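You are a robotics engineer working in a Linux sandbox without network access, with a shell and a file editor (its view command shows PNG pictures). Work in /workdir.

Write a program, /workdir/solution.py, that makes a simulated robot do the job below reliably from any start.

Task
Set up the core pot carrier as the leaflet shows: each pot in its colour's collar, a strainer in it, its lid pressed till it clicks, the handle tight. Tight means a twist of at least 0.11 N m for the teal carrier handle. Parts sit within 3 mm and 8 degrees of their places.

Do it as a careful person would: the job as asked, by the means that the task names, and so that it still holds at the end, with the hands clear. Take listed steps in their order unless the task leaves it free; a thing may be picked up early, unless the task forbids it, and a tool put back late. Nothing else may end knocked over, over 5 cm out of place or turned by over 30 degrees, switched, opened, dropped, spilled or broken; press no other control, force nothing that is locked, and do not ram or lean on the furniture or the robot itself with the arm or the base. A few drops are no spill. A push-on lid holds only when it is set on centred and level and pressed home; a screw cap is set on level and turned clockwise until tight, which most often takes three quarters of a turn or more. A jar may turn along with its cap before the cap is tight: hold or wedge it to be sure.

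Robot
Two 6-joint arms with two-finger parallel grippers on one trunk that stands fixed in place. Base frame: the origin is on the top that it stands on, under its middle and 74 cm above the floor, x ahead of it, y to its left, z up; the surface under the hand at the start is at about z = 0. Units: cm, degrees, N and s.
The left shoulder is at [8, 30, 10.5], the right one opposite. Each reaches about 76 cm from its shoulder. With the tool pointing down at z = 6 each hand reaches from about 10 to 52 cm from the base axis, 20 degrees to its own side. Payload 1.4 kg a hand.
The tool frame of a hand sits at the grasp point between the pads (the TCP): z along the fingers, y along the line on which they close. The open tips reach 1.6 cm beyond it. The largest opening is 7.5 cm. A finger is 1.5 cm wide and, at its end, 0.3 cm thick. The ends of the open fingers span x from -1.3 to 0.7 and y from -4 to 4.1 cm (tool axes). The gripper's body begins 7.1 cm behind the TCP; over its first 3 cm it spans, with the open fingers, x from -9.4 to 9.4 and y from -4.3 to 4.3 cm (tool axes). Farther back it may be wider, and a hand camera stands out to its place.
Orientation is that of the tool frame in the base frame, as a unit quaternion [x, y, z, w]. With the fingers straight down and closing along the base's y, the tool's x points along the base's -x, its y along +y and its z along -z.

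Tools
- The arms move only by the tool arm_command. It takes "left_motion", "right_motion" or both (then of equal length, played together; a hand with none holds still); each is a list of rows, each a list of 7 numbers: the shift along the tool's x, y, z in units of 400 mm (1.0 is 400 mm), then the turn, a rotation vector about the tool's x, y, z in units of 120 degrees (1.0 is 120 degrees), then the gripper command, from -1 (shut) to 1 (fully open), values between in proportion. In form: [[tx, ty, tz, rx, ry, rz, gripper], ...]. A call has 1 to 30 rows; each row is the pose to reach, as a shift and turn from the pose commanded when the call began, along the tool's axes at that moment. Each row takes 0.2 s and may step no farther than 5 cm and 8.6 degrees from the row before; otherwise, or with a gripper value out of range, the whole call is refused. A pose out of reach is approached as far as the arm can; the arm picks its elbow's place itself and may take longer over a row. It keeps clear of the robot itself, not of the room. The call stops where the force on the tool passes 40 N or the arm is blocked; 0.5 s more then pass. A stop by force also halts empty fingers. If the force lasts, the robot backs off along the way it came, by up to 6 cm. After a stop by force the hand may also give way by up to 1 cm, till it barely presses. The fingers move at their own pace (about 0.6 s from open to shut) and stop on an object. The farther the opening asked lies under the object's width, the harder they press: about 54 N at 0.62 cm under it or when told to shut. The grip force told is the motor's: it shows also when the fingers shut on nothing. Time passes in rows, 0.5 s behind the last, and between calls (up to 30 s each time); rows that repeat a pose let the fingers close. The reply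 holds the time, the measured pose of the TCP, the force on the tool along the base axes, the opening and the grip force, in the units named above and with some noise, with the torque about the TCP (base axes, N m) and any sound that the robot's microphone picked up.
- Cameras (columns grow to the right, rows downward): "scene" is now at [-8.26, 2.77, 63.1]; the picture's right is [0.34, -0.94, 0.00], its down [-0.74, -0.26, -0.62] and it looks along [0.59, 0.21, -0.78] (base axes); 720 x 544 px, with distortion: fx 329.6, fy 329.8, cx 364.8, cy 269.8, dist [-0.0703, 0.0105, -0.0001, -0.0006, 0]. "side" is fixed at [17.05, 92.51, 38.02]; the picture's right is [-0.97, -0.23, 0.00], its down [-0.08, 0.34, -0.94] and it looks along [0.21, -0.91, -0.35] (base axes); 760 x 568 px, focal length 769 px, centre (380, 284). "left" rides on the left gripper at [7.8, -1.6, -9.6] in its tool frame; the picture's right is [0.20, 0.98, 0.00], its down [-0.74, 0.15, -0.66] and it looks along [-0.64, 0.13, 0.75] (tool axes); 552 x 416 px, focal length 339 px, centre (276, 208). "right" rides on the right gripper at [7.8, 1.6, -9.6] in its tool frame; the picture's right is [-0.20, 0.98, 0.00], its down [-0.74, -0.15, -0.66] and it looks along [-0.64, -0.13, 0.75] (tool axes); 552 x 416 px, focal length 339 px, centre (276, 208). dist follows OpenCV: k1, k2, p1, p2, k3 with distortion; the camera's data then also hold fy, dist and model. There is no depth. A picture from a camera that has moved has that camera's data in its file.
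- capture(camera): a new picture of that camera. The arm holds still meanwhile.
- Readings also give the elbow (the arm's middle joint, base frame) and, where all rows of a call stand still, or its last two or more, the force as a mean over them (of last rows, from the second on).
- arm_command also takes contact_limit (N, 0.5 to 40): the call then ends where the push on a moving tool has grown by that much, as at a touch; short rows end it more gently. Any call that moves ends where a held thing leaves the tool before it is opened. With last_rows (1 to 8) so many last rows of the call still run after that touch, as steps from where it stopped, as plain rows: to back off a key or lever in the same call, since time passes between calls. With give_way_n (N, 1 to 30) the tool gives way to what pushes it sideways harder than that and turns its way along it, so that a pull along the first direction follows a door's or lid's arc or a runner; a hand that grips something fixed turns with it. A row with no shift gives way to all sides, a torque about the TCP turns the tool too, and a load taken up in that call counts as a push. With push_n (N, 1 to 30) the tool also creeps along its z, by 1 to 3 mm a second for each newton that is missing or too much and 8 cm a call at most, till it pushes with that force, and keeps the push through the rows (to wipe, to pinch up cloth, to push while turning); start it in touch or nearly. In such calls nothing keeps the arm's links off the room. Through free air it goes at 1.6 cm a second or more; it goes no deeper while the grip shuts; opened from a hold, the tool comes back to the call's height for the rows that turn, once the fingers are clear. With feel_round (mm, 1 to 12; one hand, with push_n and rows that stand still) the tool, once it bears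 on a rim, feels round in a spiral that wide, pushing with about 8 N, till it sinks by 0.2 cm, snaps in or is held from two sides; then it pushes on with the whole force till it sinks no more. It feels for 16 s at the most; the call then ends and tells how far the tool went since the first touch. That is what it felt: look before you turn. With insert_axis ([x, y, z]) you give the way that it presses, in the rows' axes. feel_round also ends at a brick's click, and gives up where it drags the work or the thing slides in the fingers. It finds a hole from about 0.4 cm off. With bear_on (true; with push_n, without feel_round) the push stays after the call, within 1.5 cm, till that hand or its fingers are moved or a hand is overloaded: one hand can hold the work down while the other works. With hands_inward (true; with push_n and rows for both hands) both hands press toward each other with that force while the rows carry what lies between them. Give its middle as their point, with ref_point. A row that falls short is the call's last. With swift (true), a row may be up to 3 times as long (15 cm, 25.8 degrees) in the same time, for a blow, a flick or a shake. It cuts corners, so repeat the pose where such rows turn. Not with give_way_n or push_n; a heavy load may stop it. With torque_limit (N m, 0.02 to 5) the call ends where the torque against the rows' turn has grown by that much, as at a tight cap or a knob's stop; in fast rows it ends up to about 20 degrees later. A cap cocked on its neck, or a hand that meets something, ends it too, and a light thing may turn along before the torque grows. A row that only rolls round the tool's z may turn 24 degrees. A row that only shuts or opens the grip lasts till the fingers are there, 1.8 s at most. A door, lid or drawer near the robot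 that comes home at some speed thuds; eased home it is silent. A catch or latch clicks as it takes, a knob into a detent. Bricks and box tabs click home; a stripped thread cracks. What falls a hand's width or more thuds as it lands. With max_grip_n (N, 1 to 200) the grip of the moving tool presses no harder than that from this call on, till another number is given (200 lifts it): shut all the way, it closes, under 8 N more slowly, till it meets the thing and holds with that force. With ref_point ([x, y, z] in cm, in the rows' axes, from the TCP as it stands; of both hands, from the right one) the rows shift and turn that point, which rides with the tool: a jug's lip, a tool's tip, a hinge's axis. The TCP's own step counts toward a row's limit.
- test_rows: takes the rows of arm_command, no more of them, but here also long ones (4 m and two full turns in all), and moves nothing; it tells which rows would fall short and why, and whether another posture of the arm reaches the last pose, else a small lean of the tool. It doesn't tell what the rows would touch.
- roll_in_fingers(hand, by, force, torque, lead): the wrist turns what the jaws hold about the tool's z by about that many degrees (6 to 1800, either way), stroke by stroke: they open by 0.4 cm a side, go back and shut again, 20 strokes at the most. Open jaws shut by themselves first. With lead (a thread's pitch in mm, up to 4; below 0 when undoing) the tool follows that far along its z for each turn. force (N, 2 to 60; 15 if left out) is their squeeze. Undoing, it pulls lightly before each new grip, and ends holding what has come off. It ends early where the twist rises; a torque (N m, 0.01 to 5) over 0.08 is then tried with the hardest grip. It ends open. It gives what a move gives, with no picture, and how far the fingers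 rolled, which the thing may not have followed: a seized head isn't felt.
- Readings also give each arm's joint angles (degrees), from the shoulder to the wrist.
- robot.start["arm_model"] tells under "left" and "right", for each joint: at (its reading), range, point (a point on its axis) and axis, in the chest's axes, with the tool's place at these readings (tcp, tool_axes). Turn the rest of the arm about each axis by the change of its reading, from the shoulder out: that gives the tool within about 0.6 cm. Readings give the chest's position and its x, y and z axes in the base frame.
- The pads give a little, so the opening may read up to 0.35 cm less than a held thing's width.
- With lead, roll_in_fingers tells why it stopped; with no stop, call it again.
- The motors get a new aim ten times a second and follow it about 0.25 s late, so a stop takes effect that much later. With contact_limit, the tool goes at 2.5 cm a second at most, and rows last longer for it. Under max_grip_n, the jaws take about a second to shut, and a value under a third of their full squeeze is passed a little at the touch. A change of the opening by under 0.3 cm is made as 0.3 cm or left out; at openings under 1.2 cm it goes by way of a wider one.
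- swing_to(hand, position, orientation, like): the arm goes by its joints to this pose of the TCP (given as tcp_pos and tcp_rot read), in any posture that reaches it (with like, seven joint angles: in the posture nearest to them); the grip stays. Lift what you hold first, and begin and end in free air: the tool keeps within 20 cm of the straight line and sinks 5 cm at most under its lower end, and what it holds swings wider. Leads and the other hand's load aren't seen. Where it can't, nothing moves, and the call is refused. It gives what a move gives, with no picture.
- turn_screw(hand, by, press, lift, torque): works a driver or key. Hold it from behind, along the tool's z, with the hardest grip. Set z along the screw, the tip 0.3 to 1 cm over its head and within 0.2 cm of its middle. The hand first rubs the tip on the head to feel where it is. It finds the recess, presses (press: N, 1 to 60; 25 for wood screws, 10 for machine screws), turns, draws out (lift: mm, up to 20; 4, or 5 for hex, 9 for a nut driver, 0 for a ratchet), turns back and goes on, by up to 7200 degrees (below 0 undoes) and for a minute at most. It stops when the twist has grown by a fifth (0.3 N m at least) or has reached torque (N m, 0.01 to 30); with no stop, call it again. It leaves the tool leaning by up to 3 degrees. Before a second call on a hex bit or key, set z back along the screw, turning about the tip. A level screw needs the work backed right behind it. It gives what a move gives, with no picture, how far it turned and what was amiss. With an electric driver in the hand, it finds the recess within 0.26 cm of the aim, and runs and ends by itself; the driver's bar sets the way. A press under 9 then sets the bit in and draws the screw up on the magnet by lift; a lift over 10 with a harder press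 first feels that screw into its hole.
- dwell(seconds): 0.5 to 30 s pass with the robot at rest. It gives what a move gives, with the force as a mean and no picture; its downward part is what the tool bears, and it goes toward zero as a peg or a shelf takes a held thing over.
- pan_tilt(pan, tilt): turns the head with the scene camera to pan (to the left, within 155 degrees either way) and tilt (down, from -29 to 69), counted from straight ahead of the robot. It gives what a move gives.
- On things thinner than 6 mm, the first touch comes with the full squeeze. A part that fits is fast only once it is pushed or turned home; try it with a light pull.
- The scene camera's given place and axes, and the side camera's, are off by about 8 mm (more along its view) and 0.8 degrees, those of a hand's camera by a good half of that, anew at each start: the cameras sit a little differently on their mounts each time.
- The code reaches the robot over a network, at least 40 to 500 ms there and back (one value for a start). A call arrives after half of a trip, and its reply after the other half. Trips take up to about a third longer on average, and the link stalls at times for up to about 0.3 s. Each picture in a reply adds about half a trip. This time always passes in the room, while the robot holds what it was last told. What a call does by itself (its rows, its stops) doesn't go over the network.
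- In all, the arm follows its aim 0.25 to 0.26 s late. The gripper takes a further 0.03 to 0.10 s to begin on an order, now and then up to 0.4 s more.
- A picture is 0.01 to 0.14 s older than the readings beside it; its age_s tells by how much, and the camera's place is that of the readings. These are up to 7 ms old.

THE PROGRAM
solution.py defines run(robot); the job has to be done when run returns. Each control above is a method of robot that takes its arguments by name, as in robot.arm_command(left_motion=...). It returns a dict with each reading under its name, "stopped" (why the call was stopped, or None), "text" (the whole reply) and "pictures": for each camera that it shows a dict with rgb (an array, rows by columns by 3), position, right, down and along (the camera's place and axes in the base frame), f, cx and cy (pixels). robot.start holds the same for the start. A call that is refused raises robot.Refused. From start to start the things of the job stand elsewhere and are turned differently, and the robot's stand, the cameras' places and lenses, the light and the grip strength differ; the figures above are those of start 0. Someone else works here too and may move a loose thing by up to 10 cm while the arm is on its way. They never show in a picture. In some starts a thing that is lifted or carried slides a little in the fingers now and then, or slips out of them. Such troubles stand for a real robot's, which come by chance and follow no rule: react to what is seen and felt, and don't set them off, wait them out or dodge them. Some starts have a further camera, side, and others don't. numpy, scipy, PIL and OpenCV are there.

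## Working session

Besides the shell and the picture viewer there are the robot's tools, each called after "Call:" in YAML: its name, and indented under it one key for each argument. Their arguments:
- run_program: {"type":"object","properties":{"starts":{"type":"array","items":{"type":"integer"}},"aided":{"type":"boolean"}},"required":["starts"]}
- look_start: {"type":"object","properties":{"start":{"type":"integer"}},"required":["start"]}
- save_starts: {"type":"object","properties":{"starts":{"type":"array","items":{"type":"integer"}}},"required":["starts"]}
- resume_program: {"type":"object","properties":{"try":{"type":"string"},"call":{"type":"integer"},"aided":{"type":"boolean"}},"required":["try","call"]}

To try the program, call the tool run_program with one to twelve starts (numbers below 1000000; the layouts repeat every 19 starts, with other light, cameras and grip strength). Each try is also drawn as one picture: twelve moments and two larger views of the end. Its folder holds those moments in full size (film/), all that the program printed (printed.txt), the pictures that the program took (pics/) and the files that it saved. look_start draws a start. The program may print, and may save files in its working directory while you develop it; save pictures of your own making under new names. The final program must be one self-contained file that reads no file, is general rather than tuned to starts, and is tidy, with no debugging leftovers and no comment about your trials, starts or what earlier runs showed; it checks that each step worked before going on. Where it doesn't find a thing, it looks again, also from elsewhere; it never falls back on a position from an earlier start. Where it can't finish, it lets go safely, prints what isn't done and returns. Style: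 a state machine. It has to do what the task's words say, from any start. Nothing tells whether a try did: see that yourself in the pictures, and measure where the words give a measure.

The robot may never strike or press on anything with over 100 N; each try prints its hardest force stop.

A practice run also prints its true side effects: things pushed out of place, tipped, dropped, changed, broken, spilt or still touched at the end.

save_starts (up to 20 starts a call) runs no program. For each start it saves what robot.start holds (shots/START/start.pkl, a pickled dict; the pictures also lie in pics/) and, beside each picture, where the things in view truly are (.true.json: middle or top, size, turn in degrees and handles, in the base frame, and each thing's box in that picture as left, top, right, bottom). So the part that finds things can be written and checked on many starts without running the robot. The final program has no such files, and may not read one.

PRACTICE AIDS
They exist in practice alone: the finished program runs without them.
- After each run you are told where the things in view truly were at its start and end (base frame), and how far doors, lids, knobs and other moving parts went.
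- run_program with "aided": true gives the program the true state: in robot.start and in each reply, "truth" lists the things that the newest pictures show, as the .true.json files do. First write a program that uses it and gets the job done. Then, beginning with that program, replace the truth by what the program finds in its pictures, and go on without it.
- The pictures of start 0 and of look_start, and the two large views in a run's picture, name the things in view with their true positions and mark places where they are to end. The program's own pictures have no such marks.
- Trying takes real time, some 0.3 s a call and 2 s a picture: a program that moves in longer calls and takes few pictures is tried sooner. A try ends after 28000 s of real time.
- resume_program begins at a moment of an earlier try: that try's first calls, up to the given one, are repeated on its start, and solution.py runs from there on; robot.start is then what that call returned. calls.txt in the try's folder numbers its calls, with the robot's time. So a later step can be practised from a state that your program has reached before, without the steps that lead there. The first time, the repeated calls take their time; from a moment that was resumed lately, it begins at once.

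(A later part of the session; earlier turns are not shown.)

View /workdir/tmp/z.png

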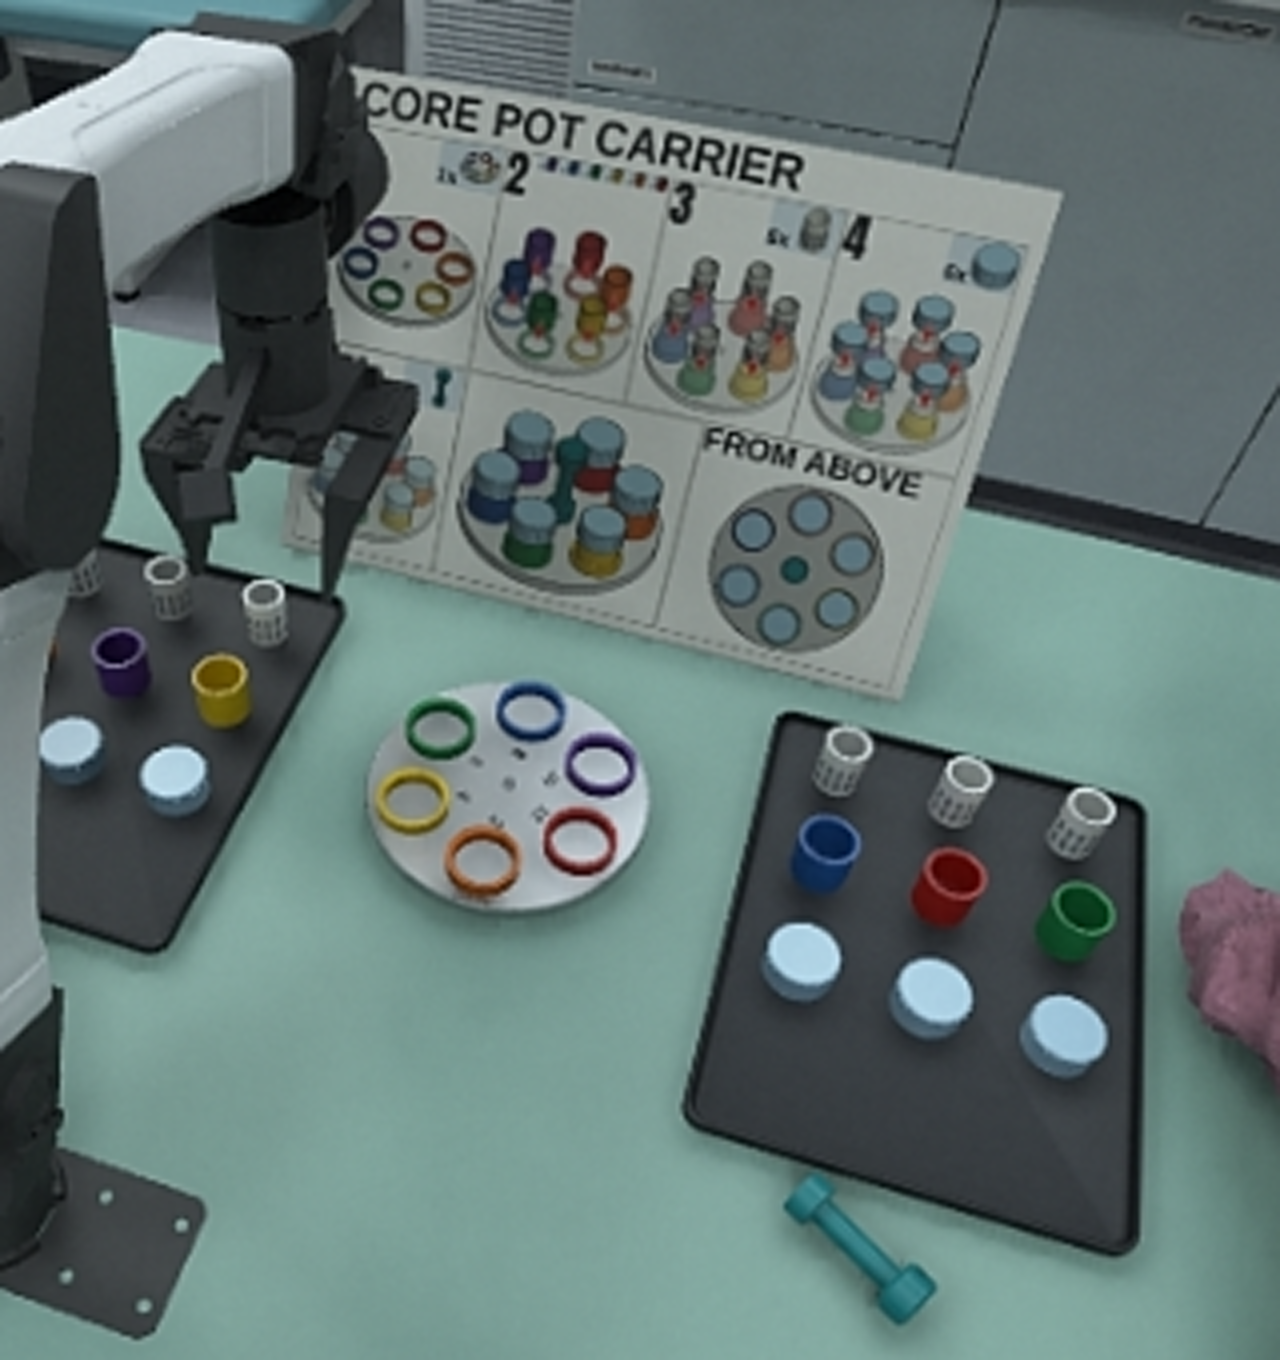

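View /workdir/tmp/sc0.png

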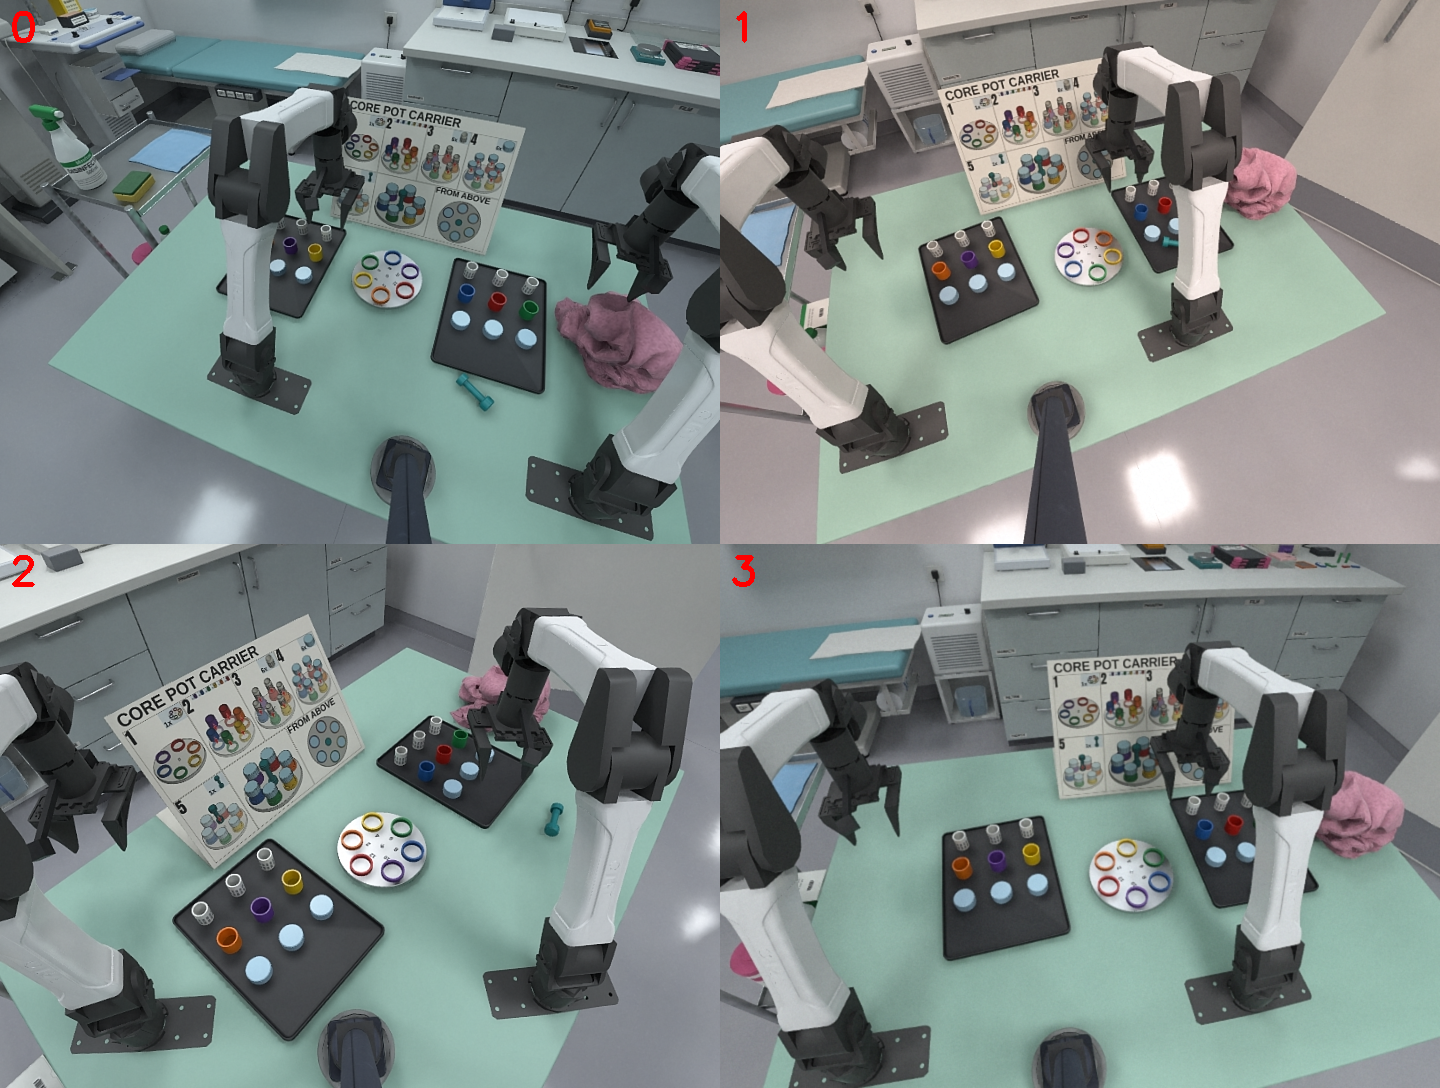

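View /workdir/tmp/sc1.png

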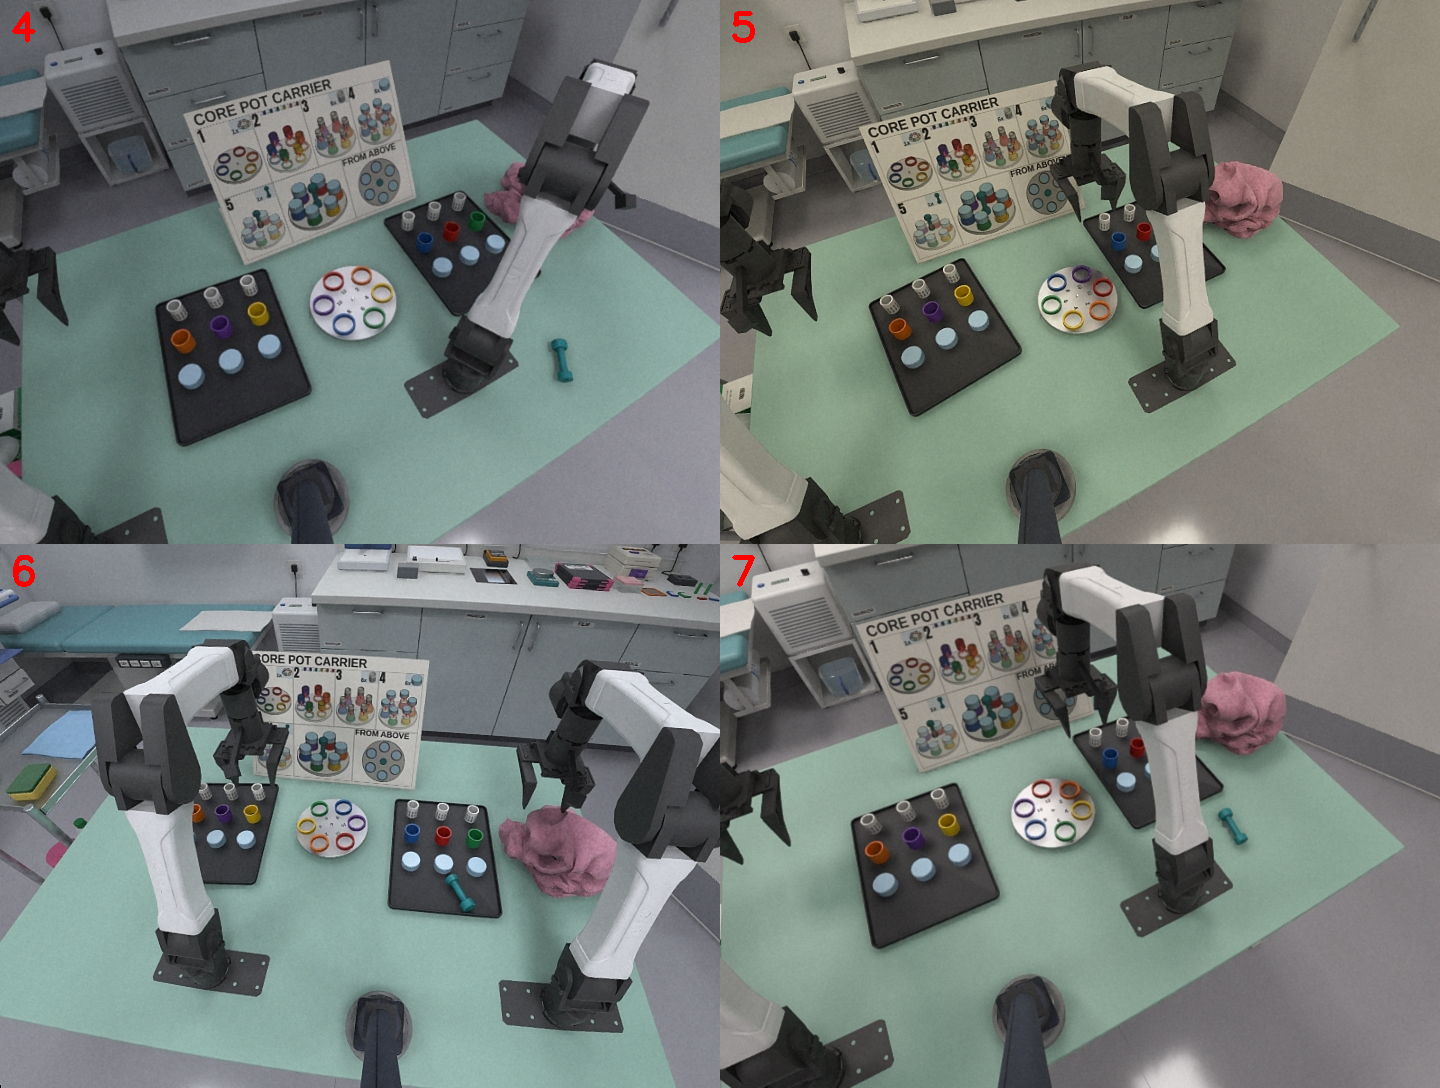

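View /workdir/tmp/sc2.png

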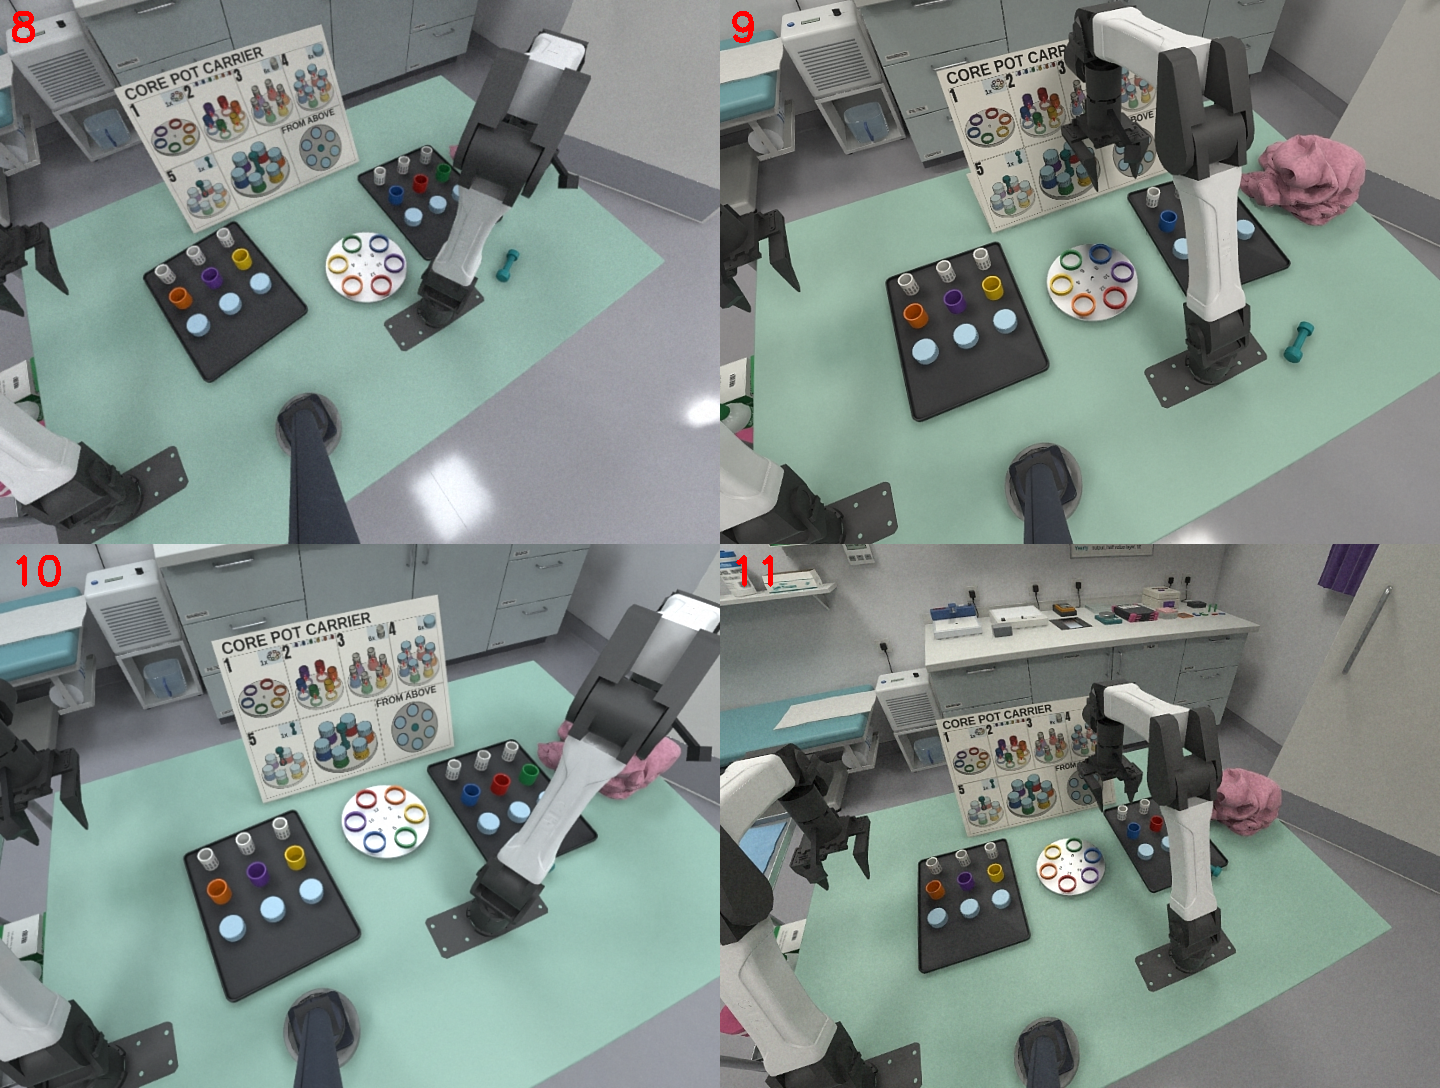

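View /workdir/tmp/sc3.png

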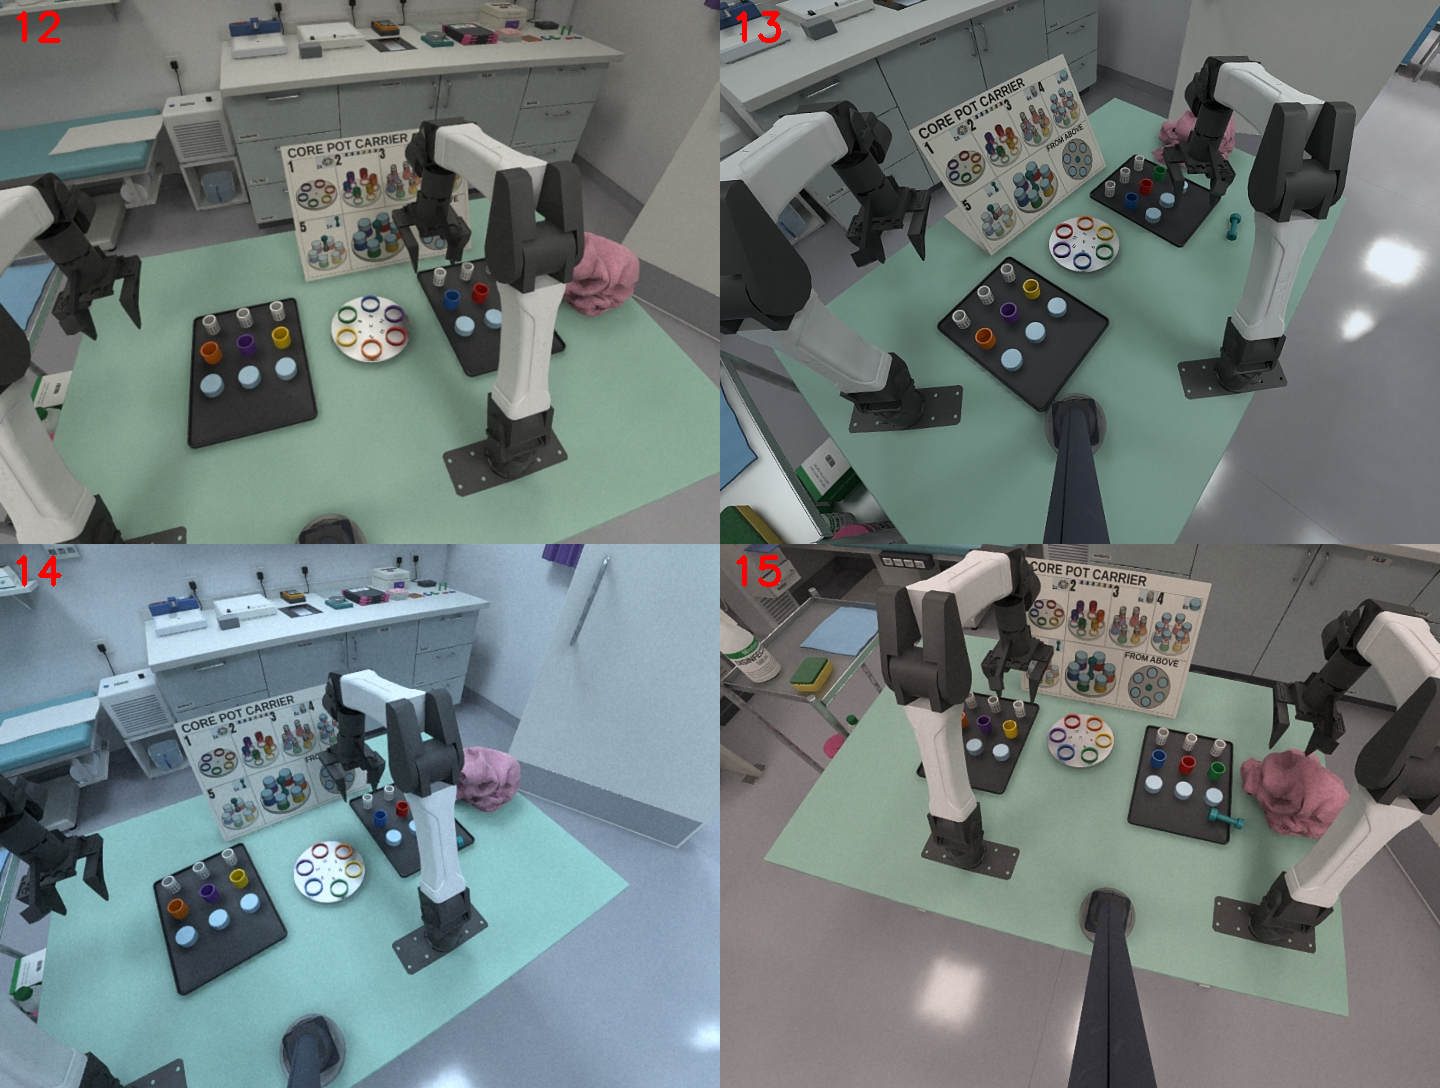

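View /workdir/tmp/sc4.png

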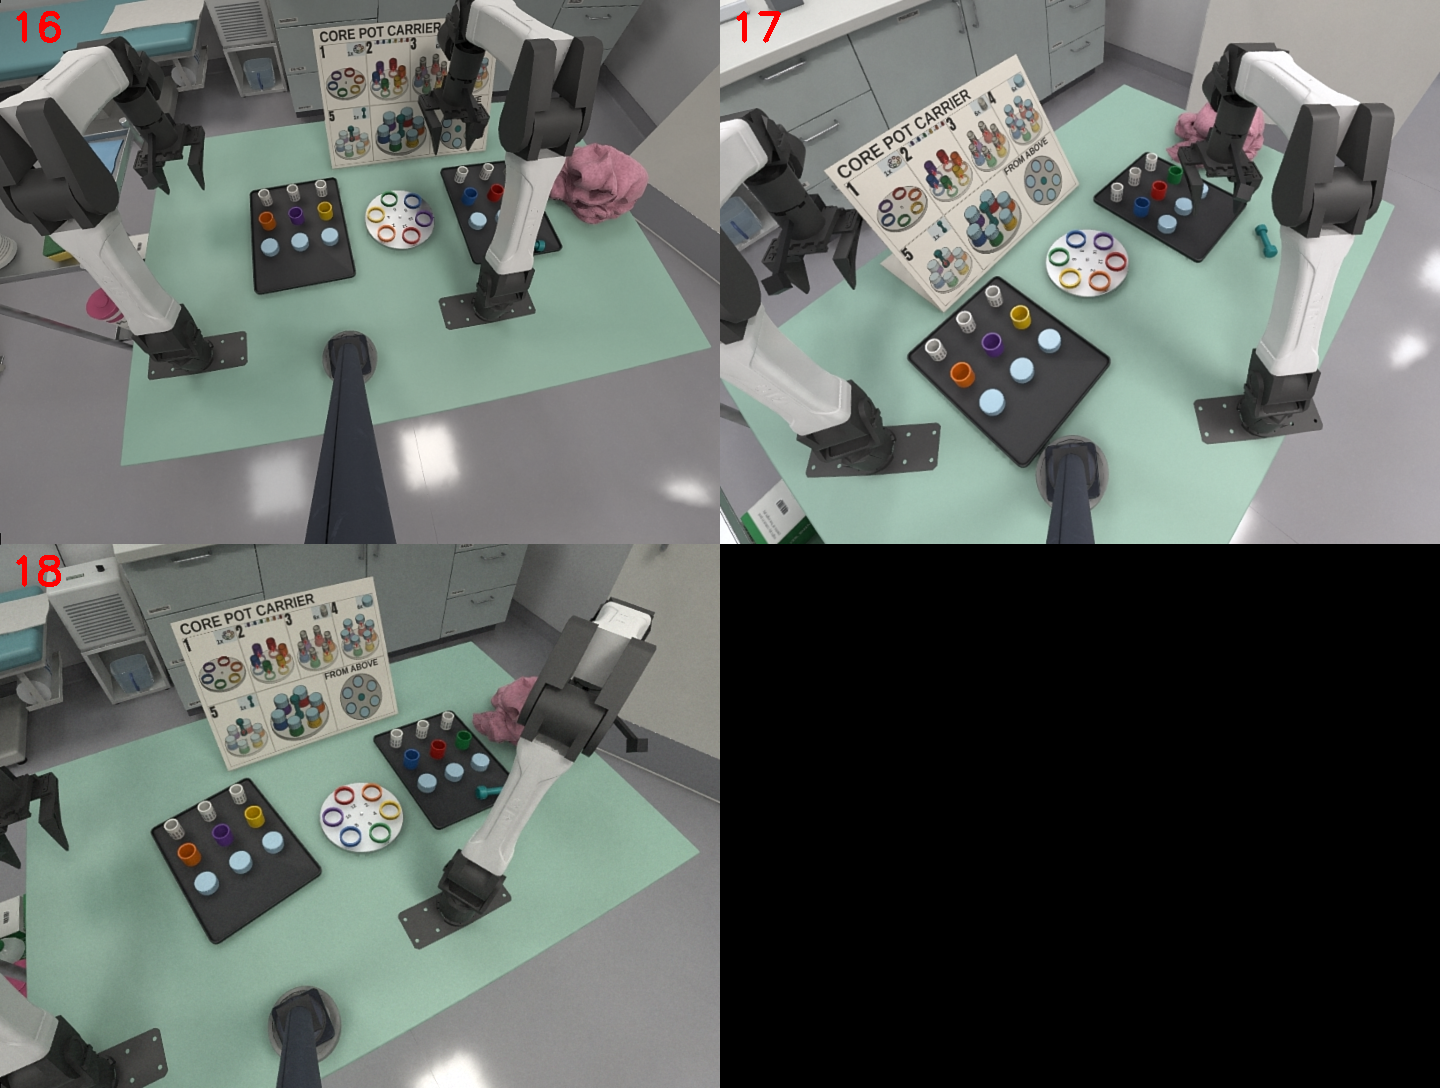

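```bash
cd /workdir; grep -E "^---|disc|handle|red core|purple core" tmp/layouts.txt; cut -d'[' -f1 tmp/layouts.txt | sort | uniq -c | sort -rn | head
```

```text
--- 0 4
   carrier disc [36.9, 13.8, 1.1] [16.4, 16.4, 2.2] 153.0 0 [0.0, 2.2] 
   purple core pot [37.8, 39.0, 1.9] [3.2, 3.2, 3.0] -90.0 0 [0.4, 3.4] 
   red core pot [37.8, -11.0, 1.9] [3.2, 3.2, 3.0] -90.0 0 [0.4, 3.4] 
--- 1 4
   carrier disc [30.6, -17.3, 1.1] [16.4, 16.4, 2.2] -90.0 0 [0.0, 2.2] 
   purple core pot [38.5, 9.7, 1.9] [3.2, 3.2, 3.0] -84.0 0 [0.4, 3.4] 
   red core pot [37.8, -41.0, 1.9] [3.2, 3.2, 3.0] -90.0 0 [0.4, 3.4] 
--- 2 4
   carrier disc [33.1, -7.2, 1.1] [16.4, 16.4, 2.2] 42.0 0 [0.0, 2.2] 
   purple core pot [21.9, 13.6, 1.9] [3.2, 3.2, 3.0] -45.0 0 [0.4, 3.4] 
   red core pot [55.7, -23.5, 1.9] [3.2, 3.2, 3.0] -45.0 0 [0.4, 3.4] 
--- 3 4
   carrier disc [30.4, -16.5, 1.1] [16.4, 16.4, 2.2] 25.0 0 [0.0, 2.2] 
   purple core pot [36.9, 8.9, 1.9] [3.2, 3.2, 3.0] -86.0 0 [0.4, 3.4] 
   red core pot [37.8, -41.0, 1.9] [3.2, 3.2, 3.0] -90.0 0 [0.4, 3.4] 
--- 4 4
   carrier disc [27.3, -19.8, 1.1] [16.4, 16.4, 2.2] -73.0 0 [0.0, 2.2] 
   purple core pot [32.4, 3.8, 1.9] [3.2, 3.2, 3.0] -93.0 0 [0.4, 3.4] 
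   red core pot [32.8, -46.0, 1.9] [3.2, 3.2, 3.0] -90.0 0 [0.4, 3.4] 
--- 5 4
   carrier disc [28.7, -19.6, 1.1] [16.4, 16.4, 2.2] 176.0 0 [0.0, 2.2] 
   purple core pot [38.0, 8.0, 1.9] [3.2, 3.2, 3.0] -81.0 0 [0.4, 3.4] 
   red core pot [37.8, -41.0, 1.9] [3.2, 3.2, 3.0] -90.0 0 [0.4, 3.4] 
--- 6 4
   carrier disc [38.5, 13.7, 1.1] [16.4, 16.4, 2.2] 131.0 0 [0.0, 2.2] 
   purple core pot [38.9, 39.3, 1.9] [3.2, 3.2, 3.0] -85.0 0 [0.4, 3.4] 
   red core pot [37.8, -11.0, 1.9] [3.2, 3.2, 3.0] -90.0 0 [0.4, 3.4] 
--- 7 4
   carrier disc [31.4, -17.9, 1.1] [16.4, 16.4, 2.2] -90.0 0 [0.0, 2.2] 
   purple core pot [37.0, 8.0, 1.9] [3.2, 3.2, 3.0] -91.0 0 [0.4, 3.4] 
   red core pot [37.8, -41.0, 1.9] [3.2, 3.2, 3.0] -90.0 0 [0.4, 3.4] 
--- 8 4
   carrier disc [21.1, -23.9, 1.1] [16.4, 16.4, 2.2] 89.0 0 [0.0, 2.2] 
   purple core pot [34.1, 3.6, 1.9] [3.2, 3.2, 3.0] -82.0 0 [0.4, 3.4] 
   red core pot [32.8, -46.0, 1.9] [3.2, 3.2, 3.0] -90.0 0 [0.4, 3.4] 
--- 9 4
   carrier disc [27.7, -19.6, 1.1] [16.4, 16.4, 2.2] 110.0 0 [0.0, 2.2] 
   purple core pot [32.8, 4.0, 1.9] [3.2, 3.2, 3.0] -90.0 0 [0.4, 3.4] 
   red core pot [33.3, -45.4, 1.9] [3.2, 3.2, 3.0] -93.0 0 [0.4, 3.4] 
--- 10 4
   carrier disc [29.3, -22.0, 1.1] [16.4, 16.4, 2.2] -73.0 0 [0.0, 2.2] 
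   purple core pot [26.6, 2.5, 1.9] [3.2, 3.2, 3.0] -84.0 0 [0.4, 3.4] 
   red core pot [27.8, -46.0, 1.9] [3.2, 3.2, 3.0] -90.0 0 [0.4, 3.4] 
--- 11 4
   carrier disc [34.1, -15.8, 1.1] [16.4, 16.4, 2.2] 62.0 0 [0.0, 2.2] 
   purple core pot [37.6, 8.2, 1.9] [3.2, 3.2, 3.0] -91.0 0 [0.4, 3.4] 
   red core pot [37.8, -41.0, 1.9] [3.2, 3.2, 3.0] -90.0 0 [0.4, 3.4] 
--- 12 4
   carrier disc [36.2, -15.7, 1.1] [16.4, 16.4, 2.2] 135.0 0 [0.0, 2.2] 
   purple core pot [37.8, 9.0, 1.9] [3.2, 3.2, 3.0] -90.0 0 [0.4, 3.4] 
   red core pot [37.8, -41.0, 1.9] [3.2, 3.2, 3.0] -90.0 0 [0.4, 3.4] 
--- 13 4
   carrier disc [39.4, -5.4, 1.1] [16.4, 16.4, 2.2] -39.0 0 [0.0, 2.2] 
   purple core pot [22.5, 11.3, 1.9] [3.2, 3.2, 3.0] -42.0 0 [0.4, 3.4] 
   red core pot [55.7, -23.5, 1.9] [3.2, 3.2, 3.0] -45.0 0 [0.4, 3.4] 
--- 14 4
   carrier disc [30.4, -16.4, 1.1] [16.4, 16.4, 2.2] -91.0 0 [0.0, 2.2] 
   purple core pot [36.9, 9.3, 1.9] [3.2, 3.2, 3.0] -85.0 0 [0.4, 3.4] 
   red core pot [37.8, -41.0, 1.9] [3.2, 3.2, 3.0] -90.0 0 [0.4, 3.4] 
--- 15 4
   carrier disc [39.6, 14.9, 1.1] [16.4, 16.4, 2.2] -54.0 0 [0.0, 2.2] 
   purple core pot [37.8, 39.0, 1.9] [3.2, 3.2, 3.0] -90.0 0 [0.4, 3.4] 
   red core pot [37.8, -11.0, 1.9] [3.2, 3.2, 3.0] -90.0 0 [0.4, 3.4] 
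--- 16 4
   carrier disc [30.0, -16.3, 1.1] [16.4, 16.4, 2.2] 104.0 0 [0.0, 2.2] 
   purple core pot [34.2, 7.4, 1.9] [3.2, 3.2, 3.0] -88.0 0 [0.4, 3.4] 
   red core pot [32.8, -41.0, 1.9] [3.2, 3.2, 3.0] -90.0 0 [0.4, 3.4] 
--- 17 4
   carrier disc [38.0, -5.7, 1.1] [16.4, 16.4, 2.2] 169.0 0 [0.0, 2.2] 
   purple core pot [21.2, 12.0, 1.9] [3.2, 3.2, 3.0] -44.0 0 [0.4, 3.4] 
   red core pot [55.7, -23.5, 1.9] [3.2, 3.2, 3.0] -45.0 0 [0.4, 3.4] 
--- 18 4
   carrier disc [29.8, -23.4, 1.1] [16.4, 16.4, 2.2] -78.0 0 [0.0, 2.2] 
   purple core pot [36.5, 2.3, 1.9] [3.2, 3.2, 3.0] -78.0 0 [0.4, 3.4] 
   red core pot [37.8, -46.0, 1.9] [3.2, 3.2, 3.0] -90.0 0 [0.4, 3.4] 
    114    white core strainer 
     58    pale blue pot lid 
     19    yellow core pot 
     19    red core pot 
     19    purple core pot 
     19    orange core pot 
     19    carrier disc 
     19    blue core pot 
     18    green core pot 
      1 --- 9 4
```

Call:
look_start:
  start: 15

```text
time_s: 0.0
left_tcp_pos: [39.5, 29.67, 12.06]
left_tcp_rot: [-0.001, 1.0, -0.003, -0.016]
left_ft_force: [-0.6, 0.5, 0.7]
left_torque: [0.0, -0.02, 0.02]
left_gripper_width: 7.5
left_grip_force: 0.0
left_joint angles: [0.4, 25.8, 0.0, 74.2, 81.8, 89.7, 0.5]
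left_elbow: [19.5, 29.9, 34.3]
right_tcp_pos: [39.7, -29.63, 12.68]
right_tcp_rot: [0.003, 1.0, 0.003, -0.009]
right_ft_force: [-0.6, -0.1, -0.8]
right_torque: [0.0, 0.01, 0.0]
right_gripper_width: 7.5
right_grip_force: 0.0
right_joint angles: [0.4, 25.5, 0.0, 73.0, 82.5, 89.7, 0.8]
right_elbow: [19.39, -29.9, 34.31]
chest position: [-0.01, 0.01, 10.5]
chest axes: [[1.0, 0.0, 0.0], [0.0, 1.0, 0.0], [0.0, 0.0, 1.0]]
head pan, tilt: [14.2, 63.1]
pictures: runs/002_start15/pics/000_scene.png, runs/002_start15/pics/000_right.png, runs/002_start15/pics/000_left.png, runs/002_start15/pics/000_side.png
```

```bash
cd /workdir; python3 -c "
import pickle
for i in range(19):
    d=pickle.load(open(f'shots/{i}/start.pkl','rb'))
    p=d['pictures']
    print(i,d['left_tcp_pos'],d['right_tcp_pos'],d['right_tcp_rot'],d['head pan, tilt'],p['scene']['position'],p['scene']['f'],p['left']['f'],p['right']['f'],list(p), d['chest position'], d['arm_model']['left']['point'][0])
"
cat > solution.py <<'EOF'
import numpy as np, pickle, time
from scipy.spatial.transform import Rotation as Rot

LOG=[]
class Arm:
    def __init__(s, robot, side):
        s.r=robot; s.side=side; s.rd=robot.start
        s.p=np.array(robot.start[side+'_tcp_pos'],float); s.R=Rot.from_quat(robot.start[side+'_tcp_rot']); s.g=1.0
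    def go(s,p,R=None,g=None,step=3.0,hold=1,**kw):
        R=s.R if R is None else R; g=s.g if g is None else g
        d=s.R.inv().apply(np.array(p,float)-s.p); rv=(s.R.inv()*R).as_rotvec()
        n=int(max(1,np.ceil(np.linalg.norm(d)/step),np.ceil(np.degrees(np.linalg.norm(rv))/7)))
        rows=[list(d*k/n/40)+list(np.degrees(rv)*k/n/120)+[g] for k in list(range(1,n+1))+[n]*hold]
        t=time.time()
        rd=s.r.arm_command(**{s.side+'_motion':rows},**kw)
        s.p=np.array(p,float); s.R=R; s.g=g; s.rd=rd
        print('go',np.round(p,2),'->',rd[s.side+'_tcp_pos'],rd[s.side+'_tcp_rot'],rd[s.side+'_ft_force'],rd['stopped'],list(rd['pictures']),round(time.time()-t,2))
        LOG.append(('go',s.side,s.p.copy(),s.R.as_quat(),rd))
        return rd
    def cap(s,cam=None):
        t=time.time()
        rd=s.r.capture(camera=cam or s.side); LOG.append(('cap',s.side,s.p.copy(),s.R.as_quat(),rd)); print('cap',time.time()-t); return rd

def down(yaw,lean=0):
    return Rot.from_euler('z',yaw,degrees=True)*Rot.from_euler('y',180-lean,degrees=True)

def run(robot):
    print([m for m in dir(robot) if not m.startswith('_')])
    L=Arm(robot,'left'); R=Arm(robot,'right')
    rd=L.go([36,14,14],down(-20)); print(rd['text']); print(rd.keys())
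    rd=L.cap(); print(rd['text']); print(rd.keys())
    L.go([38,13,9],down(-20)); L.cap()
    L.go([38,13,5.5],down(-20)); L.cap()
    L.go([36,13,6],down(-20,20)); L.cap()
    L.go([37.8,32.2,9],down(0)); L.cap()
    L.go([42,32.2,6.5],down(0)); L.cap()
    R.go([30,-20,14],down(30)); R.cap()
    R.go([21,-10,8],down(50)); R.cap()
    R.go([21,-10,6],down(100)); R.cap()
    R.go([21,-10,6],down(0)); R.cap()
    R.cap('scene'); R.cap('side')
    pickle.dump(LOG,open('log.pkl','wb'))
EOF
```

```text
0 [39.83, 29.59, 11.47] [39.93, -29.62, 12.55] [-0.001, 1.0, 0.003, -0.003] [19.7, 51.4] [-8.26  2.77 63.1 ] 329.6 339.3 339.3 ['scene', 'right', 'left', 'side'] [0.01, -0.01, 10.48] [6.0, 30.0, -4.09]
1 [39.61, 29.61, 11.2] [39.82, -29.63, 11.89] [0.0, 1.0, 0.003, -0.016] [-20.4, 58.8] [-9.11 -2.57 62.11] 310.6 339.3 339.3 ['scene', 'right', 'left', 'side'] [0.01, -0.0, 10.5] [6.0, 30.0, -4.09]
2 [29.22, 37.48, 12.92] [39.84, -29.62, 11.89] [0.0, 1.0, 0.004, -0.016] [-5.5, 52.4] [-7.92 -0.77 62.97] 408.9 339.3 339.3 ['scene', 'right', 'left', 'side'] [-0.0, -0.01, 10.48] [6.0, 30.0, -4.09]
3 [39.76, 29.62, 11.22] [39.89, -29.67, 11.87] [0.0, 1.0, 0.003, -0.014] [-9.9, 48.3] [-7.58 -1.47 63.56] 375.4 339.3 339.3 ['scene', 'right', 'left', 'side'] [0.0, -0.01, 10.5] [6.0, 30.0, -4.09]
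4 [39.85, 29.61, 10.49] [18.8, -62.74, 11.64] [0.001, 1.0, -0.005, 0.001] [-27.8, 53.0] [-8.88 -3.76 62.88] 389.2 339.3 339.3 ['scene', 'right', 'left', 'side'] [-0.01, -0.0, 10.53] [6.0, 30.0, -4.09]
5 [39.91, 29.62, 11.7] [39.93, -29.62, 11.9] [-0.001, 1.0, 0.004, -0.014] [-26.2, 52.3] [-8.71 -3.58 62.98] 363.8 339.3 339.3 ['scene', 'right', 'left', 'side'] [0.02, 0.01, 10.52] [6.0, 30.0, -4.09]
6 [39.75, 29.59, 12.64] [39.82, -29.62, 12.57] [0.0, 1.0, 0.003, -0.007] [5.9, 49.8] [-7.65  0.86 63.34] 339.0 339.3 339.3 ['scene', 'right', 'left', 'side'] [-0.01, 0.0, 10.5] [6.0, 30.0, -4.09]
7 [39.87, 29.62, 10.94] [39.86, -29.66, 11.71] [0.0, 1.0, 0.003, -0.015] [-27.6, 56.1] [-9.2  -3.56 62.45] 389.7 339.3 339.3 ['scene', 'right', 'left', 'side'] [-0.01, -0.0, 10.5] [6.0, 30.0, -4.09]
8 [39.85, 29.6, 10.58] [15.91, -54.06, 12.31] [0.003, 1.0, -0.005, -0.004] [-31.8, 59.2] [-9.79 -3.86 62.  ] 363.0 339.3 339.3 ['scene', 'right', 'left', 'side'] [-0.02, -0.02, 10.49] [6.0, 30.0, -4.09]
9 [39.7, 29.64, 11.04] [39.86, -29.72, 11.72] [0.0, 1.0, 0.002, -0.015] [-24.6, 55.9] [-9.   -3.2  62.48] 406.2 339.3 339.3 ['scene', 'right', 'left', 'side'] [-0.0, -0.01, 10.51] [6.0, 30.0, -4.09]
10 [39.8, 29.62, 12.57] [18.59, -62.53, 12.1] [0.005, 1.0, -0.005, 0.001] [-22.2, 54.1] [-8.66 -2.99 62.73] 402.5 339.3 339.3 ['scene', 'right', 'left', 'side'] [0.0, -0.01, 10.49] [6.0, 30.0, -4.09]
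11 [39.89, 29.65, 11.22] [39.88, -29.67, 11.9] [0.001, 1.0, 0.003, -0.014] [-20.7, 45.7] [-7.76 -3.11 63.95] 314.5 339.3 339.3 ['scene', 'right', 'left', 'side'] [-0.01, 0.0, 10.51] [6.0, 30.0, -4.09]
12 [39.83, 29.63, 12.45] [39.78, -29.66, 12.64] [0.0, 1.0, 0.003, -0.015] [-14.7, 44.5] [-7.37 -2.26 64.14] 374.7 339.3 339.3 ['scene', 'right', 'left', 'side'] [-0.0, 0.01, 10.51] [6.0, 30.0, -4.09]
13 [30.56, 29.7, 13.44] [39.85, -29.6, 11.91] [0.001, 1.0, 0.003, -0.016] [-5.9, 56.4] [-8.4  -0.79 62.41] 333.8 339.3 339.3 ['scene', 'right', 'left', 'side'] [0.0, -0.01, 10.48] [6.0, 30.0, -4.09]
14 [39.69, 29.66, 11.22] [39.84, -29.68, 11.91] [0.0, 1.0, 0.002, -0.017] [-27.8, 47.7] [-8.38 -4.01 63.65] 315.3 339.3 339.3 ['scene', 'right', 'left', 'side'] [0.01, -0.01, 10.49] [6.0, 30.0, -4.09]
15 [39.5, 29.67, 12.06] [39.7, -29.63, 12.68] [0.003, 1.0, 0.003, -0.009] [14.2, 63.1] [-9.42  1.66 61.53] 323.8 339.3 339.3 ['scene', 'right', 'left', 'side'] [-0.01, 0.01, 10.5] [6.0, 30.0, -4.09]
16 [39.74, 29.65, 11.24] [39.86, -29.64, 11.87] [0.001, 1.0, 0.003, -0.015] [-10.1, 64.8] [-9.56 -1.15 61.37] 306.3 339.3 339.3 ['scene', 'right', 'left', 'side'] [0.01, 0.0, 10.5] [6.0, 30.0, -4.09]
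17 [29.35, 37.75, 11.8] [39.94, -29.61, 11.9] [0.0, 1.0, 0.003, -0.014] [-5.9, 54.0] [-8.12 -0.82 62.74] 393.5 339.3 339.3 ['scene', 'right', 'left', 'side'] [0.01, 0.01, 10.51] [6.0, 30.0, -4.09]
18 [39.97, 29.63, 10.87] [18.8, -63.05, 11.8] [0.002, 1.0, -0.011, -0.002] [-26.1, 55.2] [-9.01 -3.42 62.57] 389.1 339.3 339.3 ['scene', 'right', 'left', 'side'] [-0.0, 0.02, 10.5] [6.0, 30.0, -4.09]
```

Call:
run_program:
  starts: [0]
  aided: true

```text
start 0: the program ran to its end; ended at 25 s after 22 calls; force stops 0; side effects: none; picture: runs/003_start0/film.png
truly, at the start (base frame, cm): carrier disc middle [36.9, 13.8, 1.1], turned 153.0 degrees; red core pot middle [37.8, -11.0, 1.9], turned -90.0 degrees; white core strainer middle [44.5, -11.0, 2.2], turned -90.0 degrees; orange core pot middle [37.8, 45.8, 1.9], turned -90.0 degrees; white core strainer middle [44.5, 45.8, 2.2], turned -90.0 degrees; yellow core pot middle [37.8, 32.2, 1.9], turned -90.0 degrees; white core strainer middle [44.5, 32.2, 2.2], turned -90.0 degrees; green core pot middle [37.8, -17.8, 1.9], turned -90.0 degrees; white core strainer middle [44.5, -17.8, 2.2], turned -90.0 degrees; blue core pot middle [37.8, -4.2, 1.9], turned -90.0 degrees; white core strainer middle [44.5, -4.2, 2.2], turned -90.0 degrees; purple core pot middle [37.8, 39.0, 1.9], turned -90.0 degrees; white core strainer middle [44.5, 39.0, 2.2], turned -90.0 degrees; pale blue pot lid middle [31.1, -11.0, 1.3], turned -90.0 degrees; pale blue pot lid middle [31.1, 45.8, 1.3], turned -90.0 degrees; pale blue pot lid middle [31.1, 32.2, 1.3], turned -90.0 degrees
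truly, at the end (base frame, cm): carrier disc middle [36.9, 13.8, 1.1], turned 153.0 degrees; red core pot middle [37.8, -11.0, 1.9], turned -90.0 degrees; white core strainer middle [44.5, -11.0, 2.2], turned -90.0 degrees; orange core pot middle [37.8, 45.8, 1.9], turned -90.0 degrees; white core strainer middle [44.5, 45.8, 2.2], turned -90.0 degrees; yellow core pot middle [37.8, 32.2, 1.9], turned -90.0 degrees; white core strainer middle [44.5, 32.2, 2.2], turned -90.0 degrees; green core pot middle [37.8, -17.8, 1.9], turned -90.0 degrees; white core strainer middle [44.5, -17.8, 2.2], turned -90.0 degrees; blue core pot middle [37.8, -4.2, 1.9], turned -90.0 degrees; white core strainer middle [44.5, -4.2, 2.2], turned -90.0 degrees; purple core pot middle [37.8, 39.0, 1.9], turned -90.0 degrees; white core strainer middle [44.5, 39.0, 2.2], turned -90.0 degrees; pale blue pot lid middle [31.1, -11.0, 1.3], turned -90.0 degrees; pale blue pot lid middle [31.1, 45.8, 1.3], turned -90.0 degrees; pale blue pot lid middle [31.1, 32.2, 1.3], turned -90.0 degrees
0.5] None [] 26.92
time_s: 2.1
left_tcp_pos: [36.06, 14.09, 14.19]
left_tcp_rot: [0.175, 0.985, -0.003, 0.002]
left_ft_force: [-1.4, 1.0, -0.5]
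left_torque: [-0.06, -0.01, -0.03]
left_gripper_width: 7.49
left_grip_force: 0.1
left_joint angles: [26.9, 25.4, 0.0, 69.5, 84.8, 89.7, 6.7]
left_elbow: [17.91, 24.01, 34.3]
right_tcp_pos: [39.94, -29.6, 12.55]
right_tcp_rot: [-0.001, 1.0, 0.003, -0.003]
right_ft_force: [0.8, 0.6, 0.4]
right_torque: [-0.01, 0.01, 0.01]
right_gripper_width: 7.49
right_grip_force: 0.1
right_joint angles: [0.5, 25.6, 0.0, 73.1, 81.7, 89.7, 0.4]
right_elbow: [19.39, -29.9, 34.29]
left joints allow a turn about the tool's z of: [130.0, -110.0]
chest position: [0.01, -0.01, 10.48]
chest axes: [[1.0, 0.0, 0.0], [0.0, 1.0, 0.0], [0.0, 0.0, 1.0]]
head pan, tilt: [19.7, 51.4]
dict_keys(['stopped', 'text', 'time_s', 'left_tcp_pos', 'left_tcp_rot', 'left_ft_force', 'left_torque', 'left_gripper_width', 'left_grip_force', 'left_joint angles', 'left_elbow', 'right_tcp_pos', 'right_tcp_rot', 'right_ft_force', 'right_torque', 'right_gripper_width', 'right_grip_force', 'right_joint angles', 'right_elbow', "left joints allow a turn about the tool's z of", 'chest position', 'chest axes', 'head pan, tilt', 'truth', 'pictures'])
cap 3.8600306510925293
taken
dict_keys(['stopped', 'text', 'taken', 'truth', 'pictures'])
go [38 13  9] -> [38.07, 13.07, 9.21] [0.175, 0.985, -0.003, 0.003] [0.6, -1.1, 0.7] None [] 18.93
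cap 3.771251916885376
go [38.  13.   5.5] -> [37.97, 13.02, 5.72] [0.175, 0.984, -0.003, 0.001] [0.1, 0.1, 0.8] None [] 20.2
cap 4.011364459991455
go [36 13  6] -> [36.02, 13.06, 5.87] [0.171, 0.971, -0.032, 0.166] [4.4, -3.0, 0.6] None [] 21.04
cap 3.3091259002685547
go [37.8 32.2  9. ] -> [37.82, 32.0, 9.1] [-0.001, 1.0, -0.003, 0.003] [-5.7, -0.7, -2.5] None [] 30.43
cap 3.464524507522583
go [42.  32.2  6.5] -> [41.89, 32.13, 6.55] [0.0, 1.0, -0.003, 0.002] [-1.6, -0.2, 0.3] None [] 17.7
cap 4.16315484046936
go [ 30 -20  14] -> [30.03, -20.08, 13.96] [-0.255, 0.967, 0.001, -0.003] [1.2, 0.0, 0.7] None [] 27.27
cap 3.440793514251709
go [ 21 -10   8] -> [20.98, -10.01, 8.17] [-0.423, 0.906, 0.002, -0.001] [2.8, 2.0, 1.1] None [] 8.03
cap 0.6477706432342529
go [ 21 -10   6] -> [20.91, -10.08, 6.04] [0.763, -0.646, 0.0, 0.006] [-2.4, -4.8, -2.4] None [] 1.64
cap 0.73850417137146
go [ 21 -10   6] -> [20.95, -9.94, 5.89] [-0.002, 1.0, -0.002, -0.002] [1.4, 1.3, 1.1] None [] 2.51
cap 0.462583065032959
cap 0.8061997890472412
cap 0.6897168159484863
```

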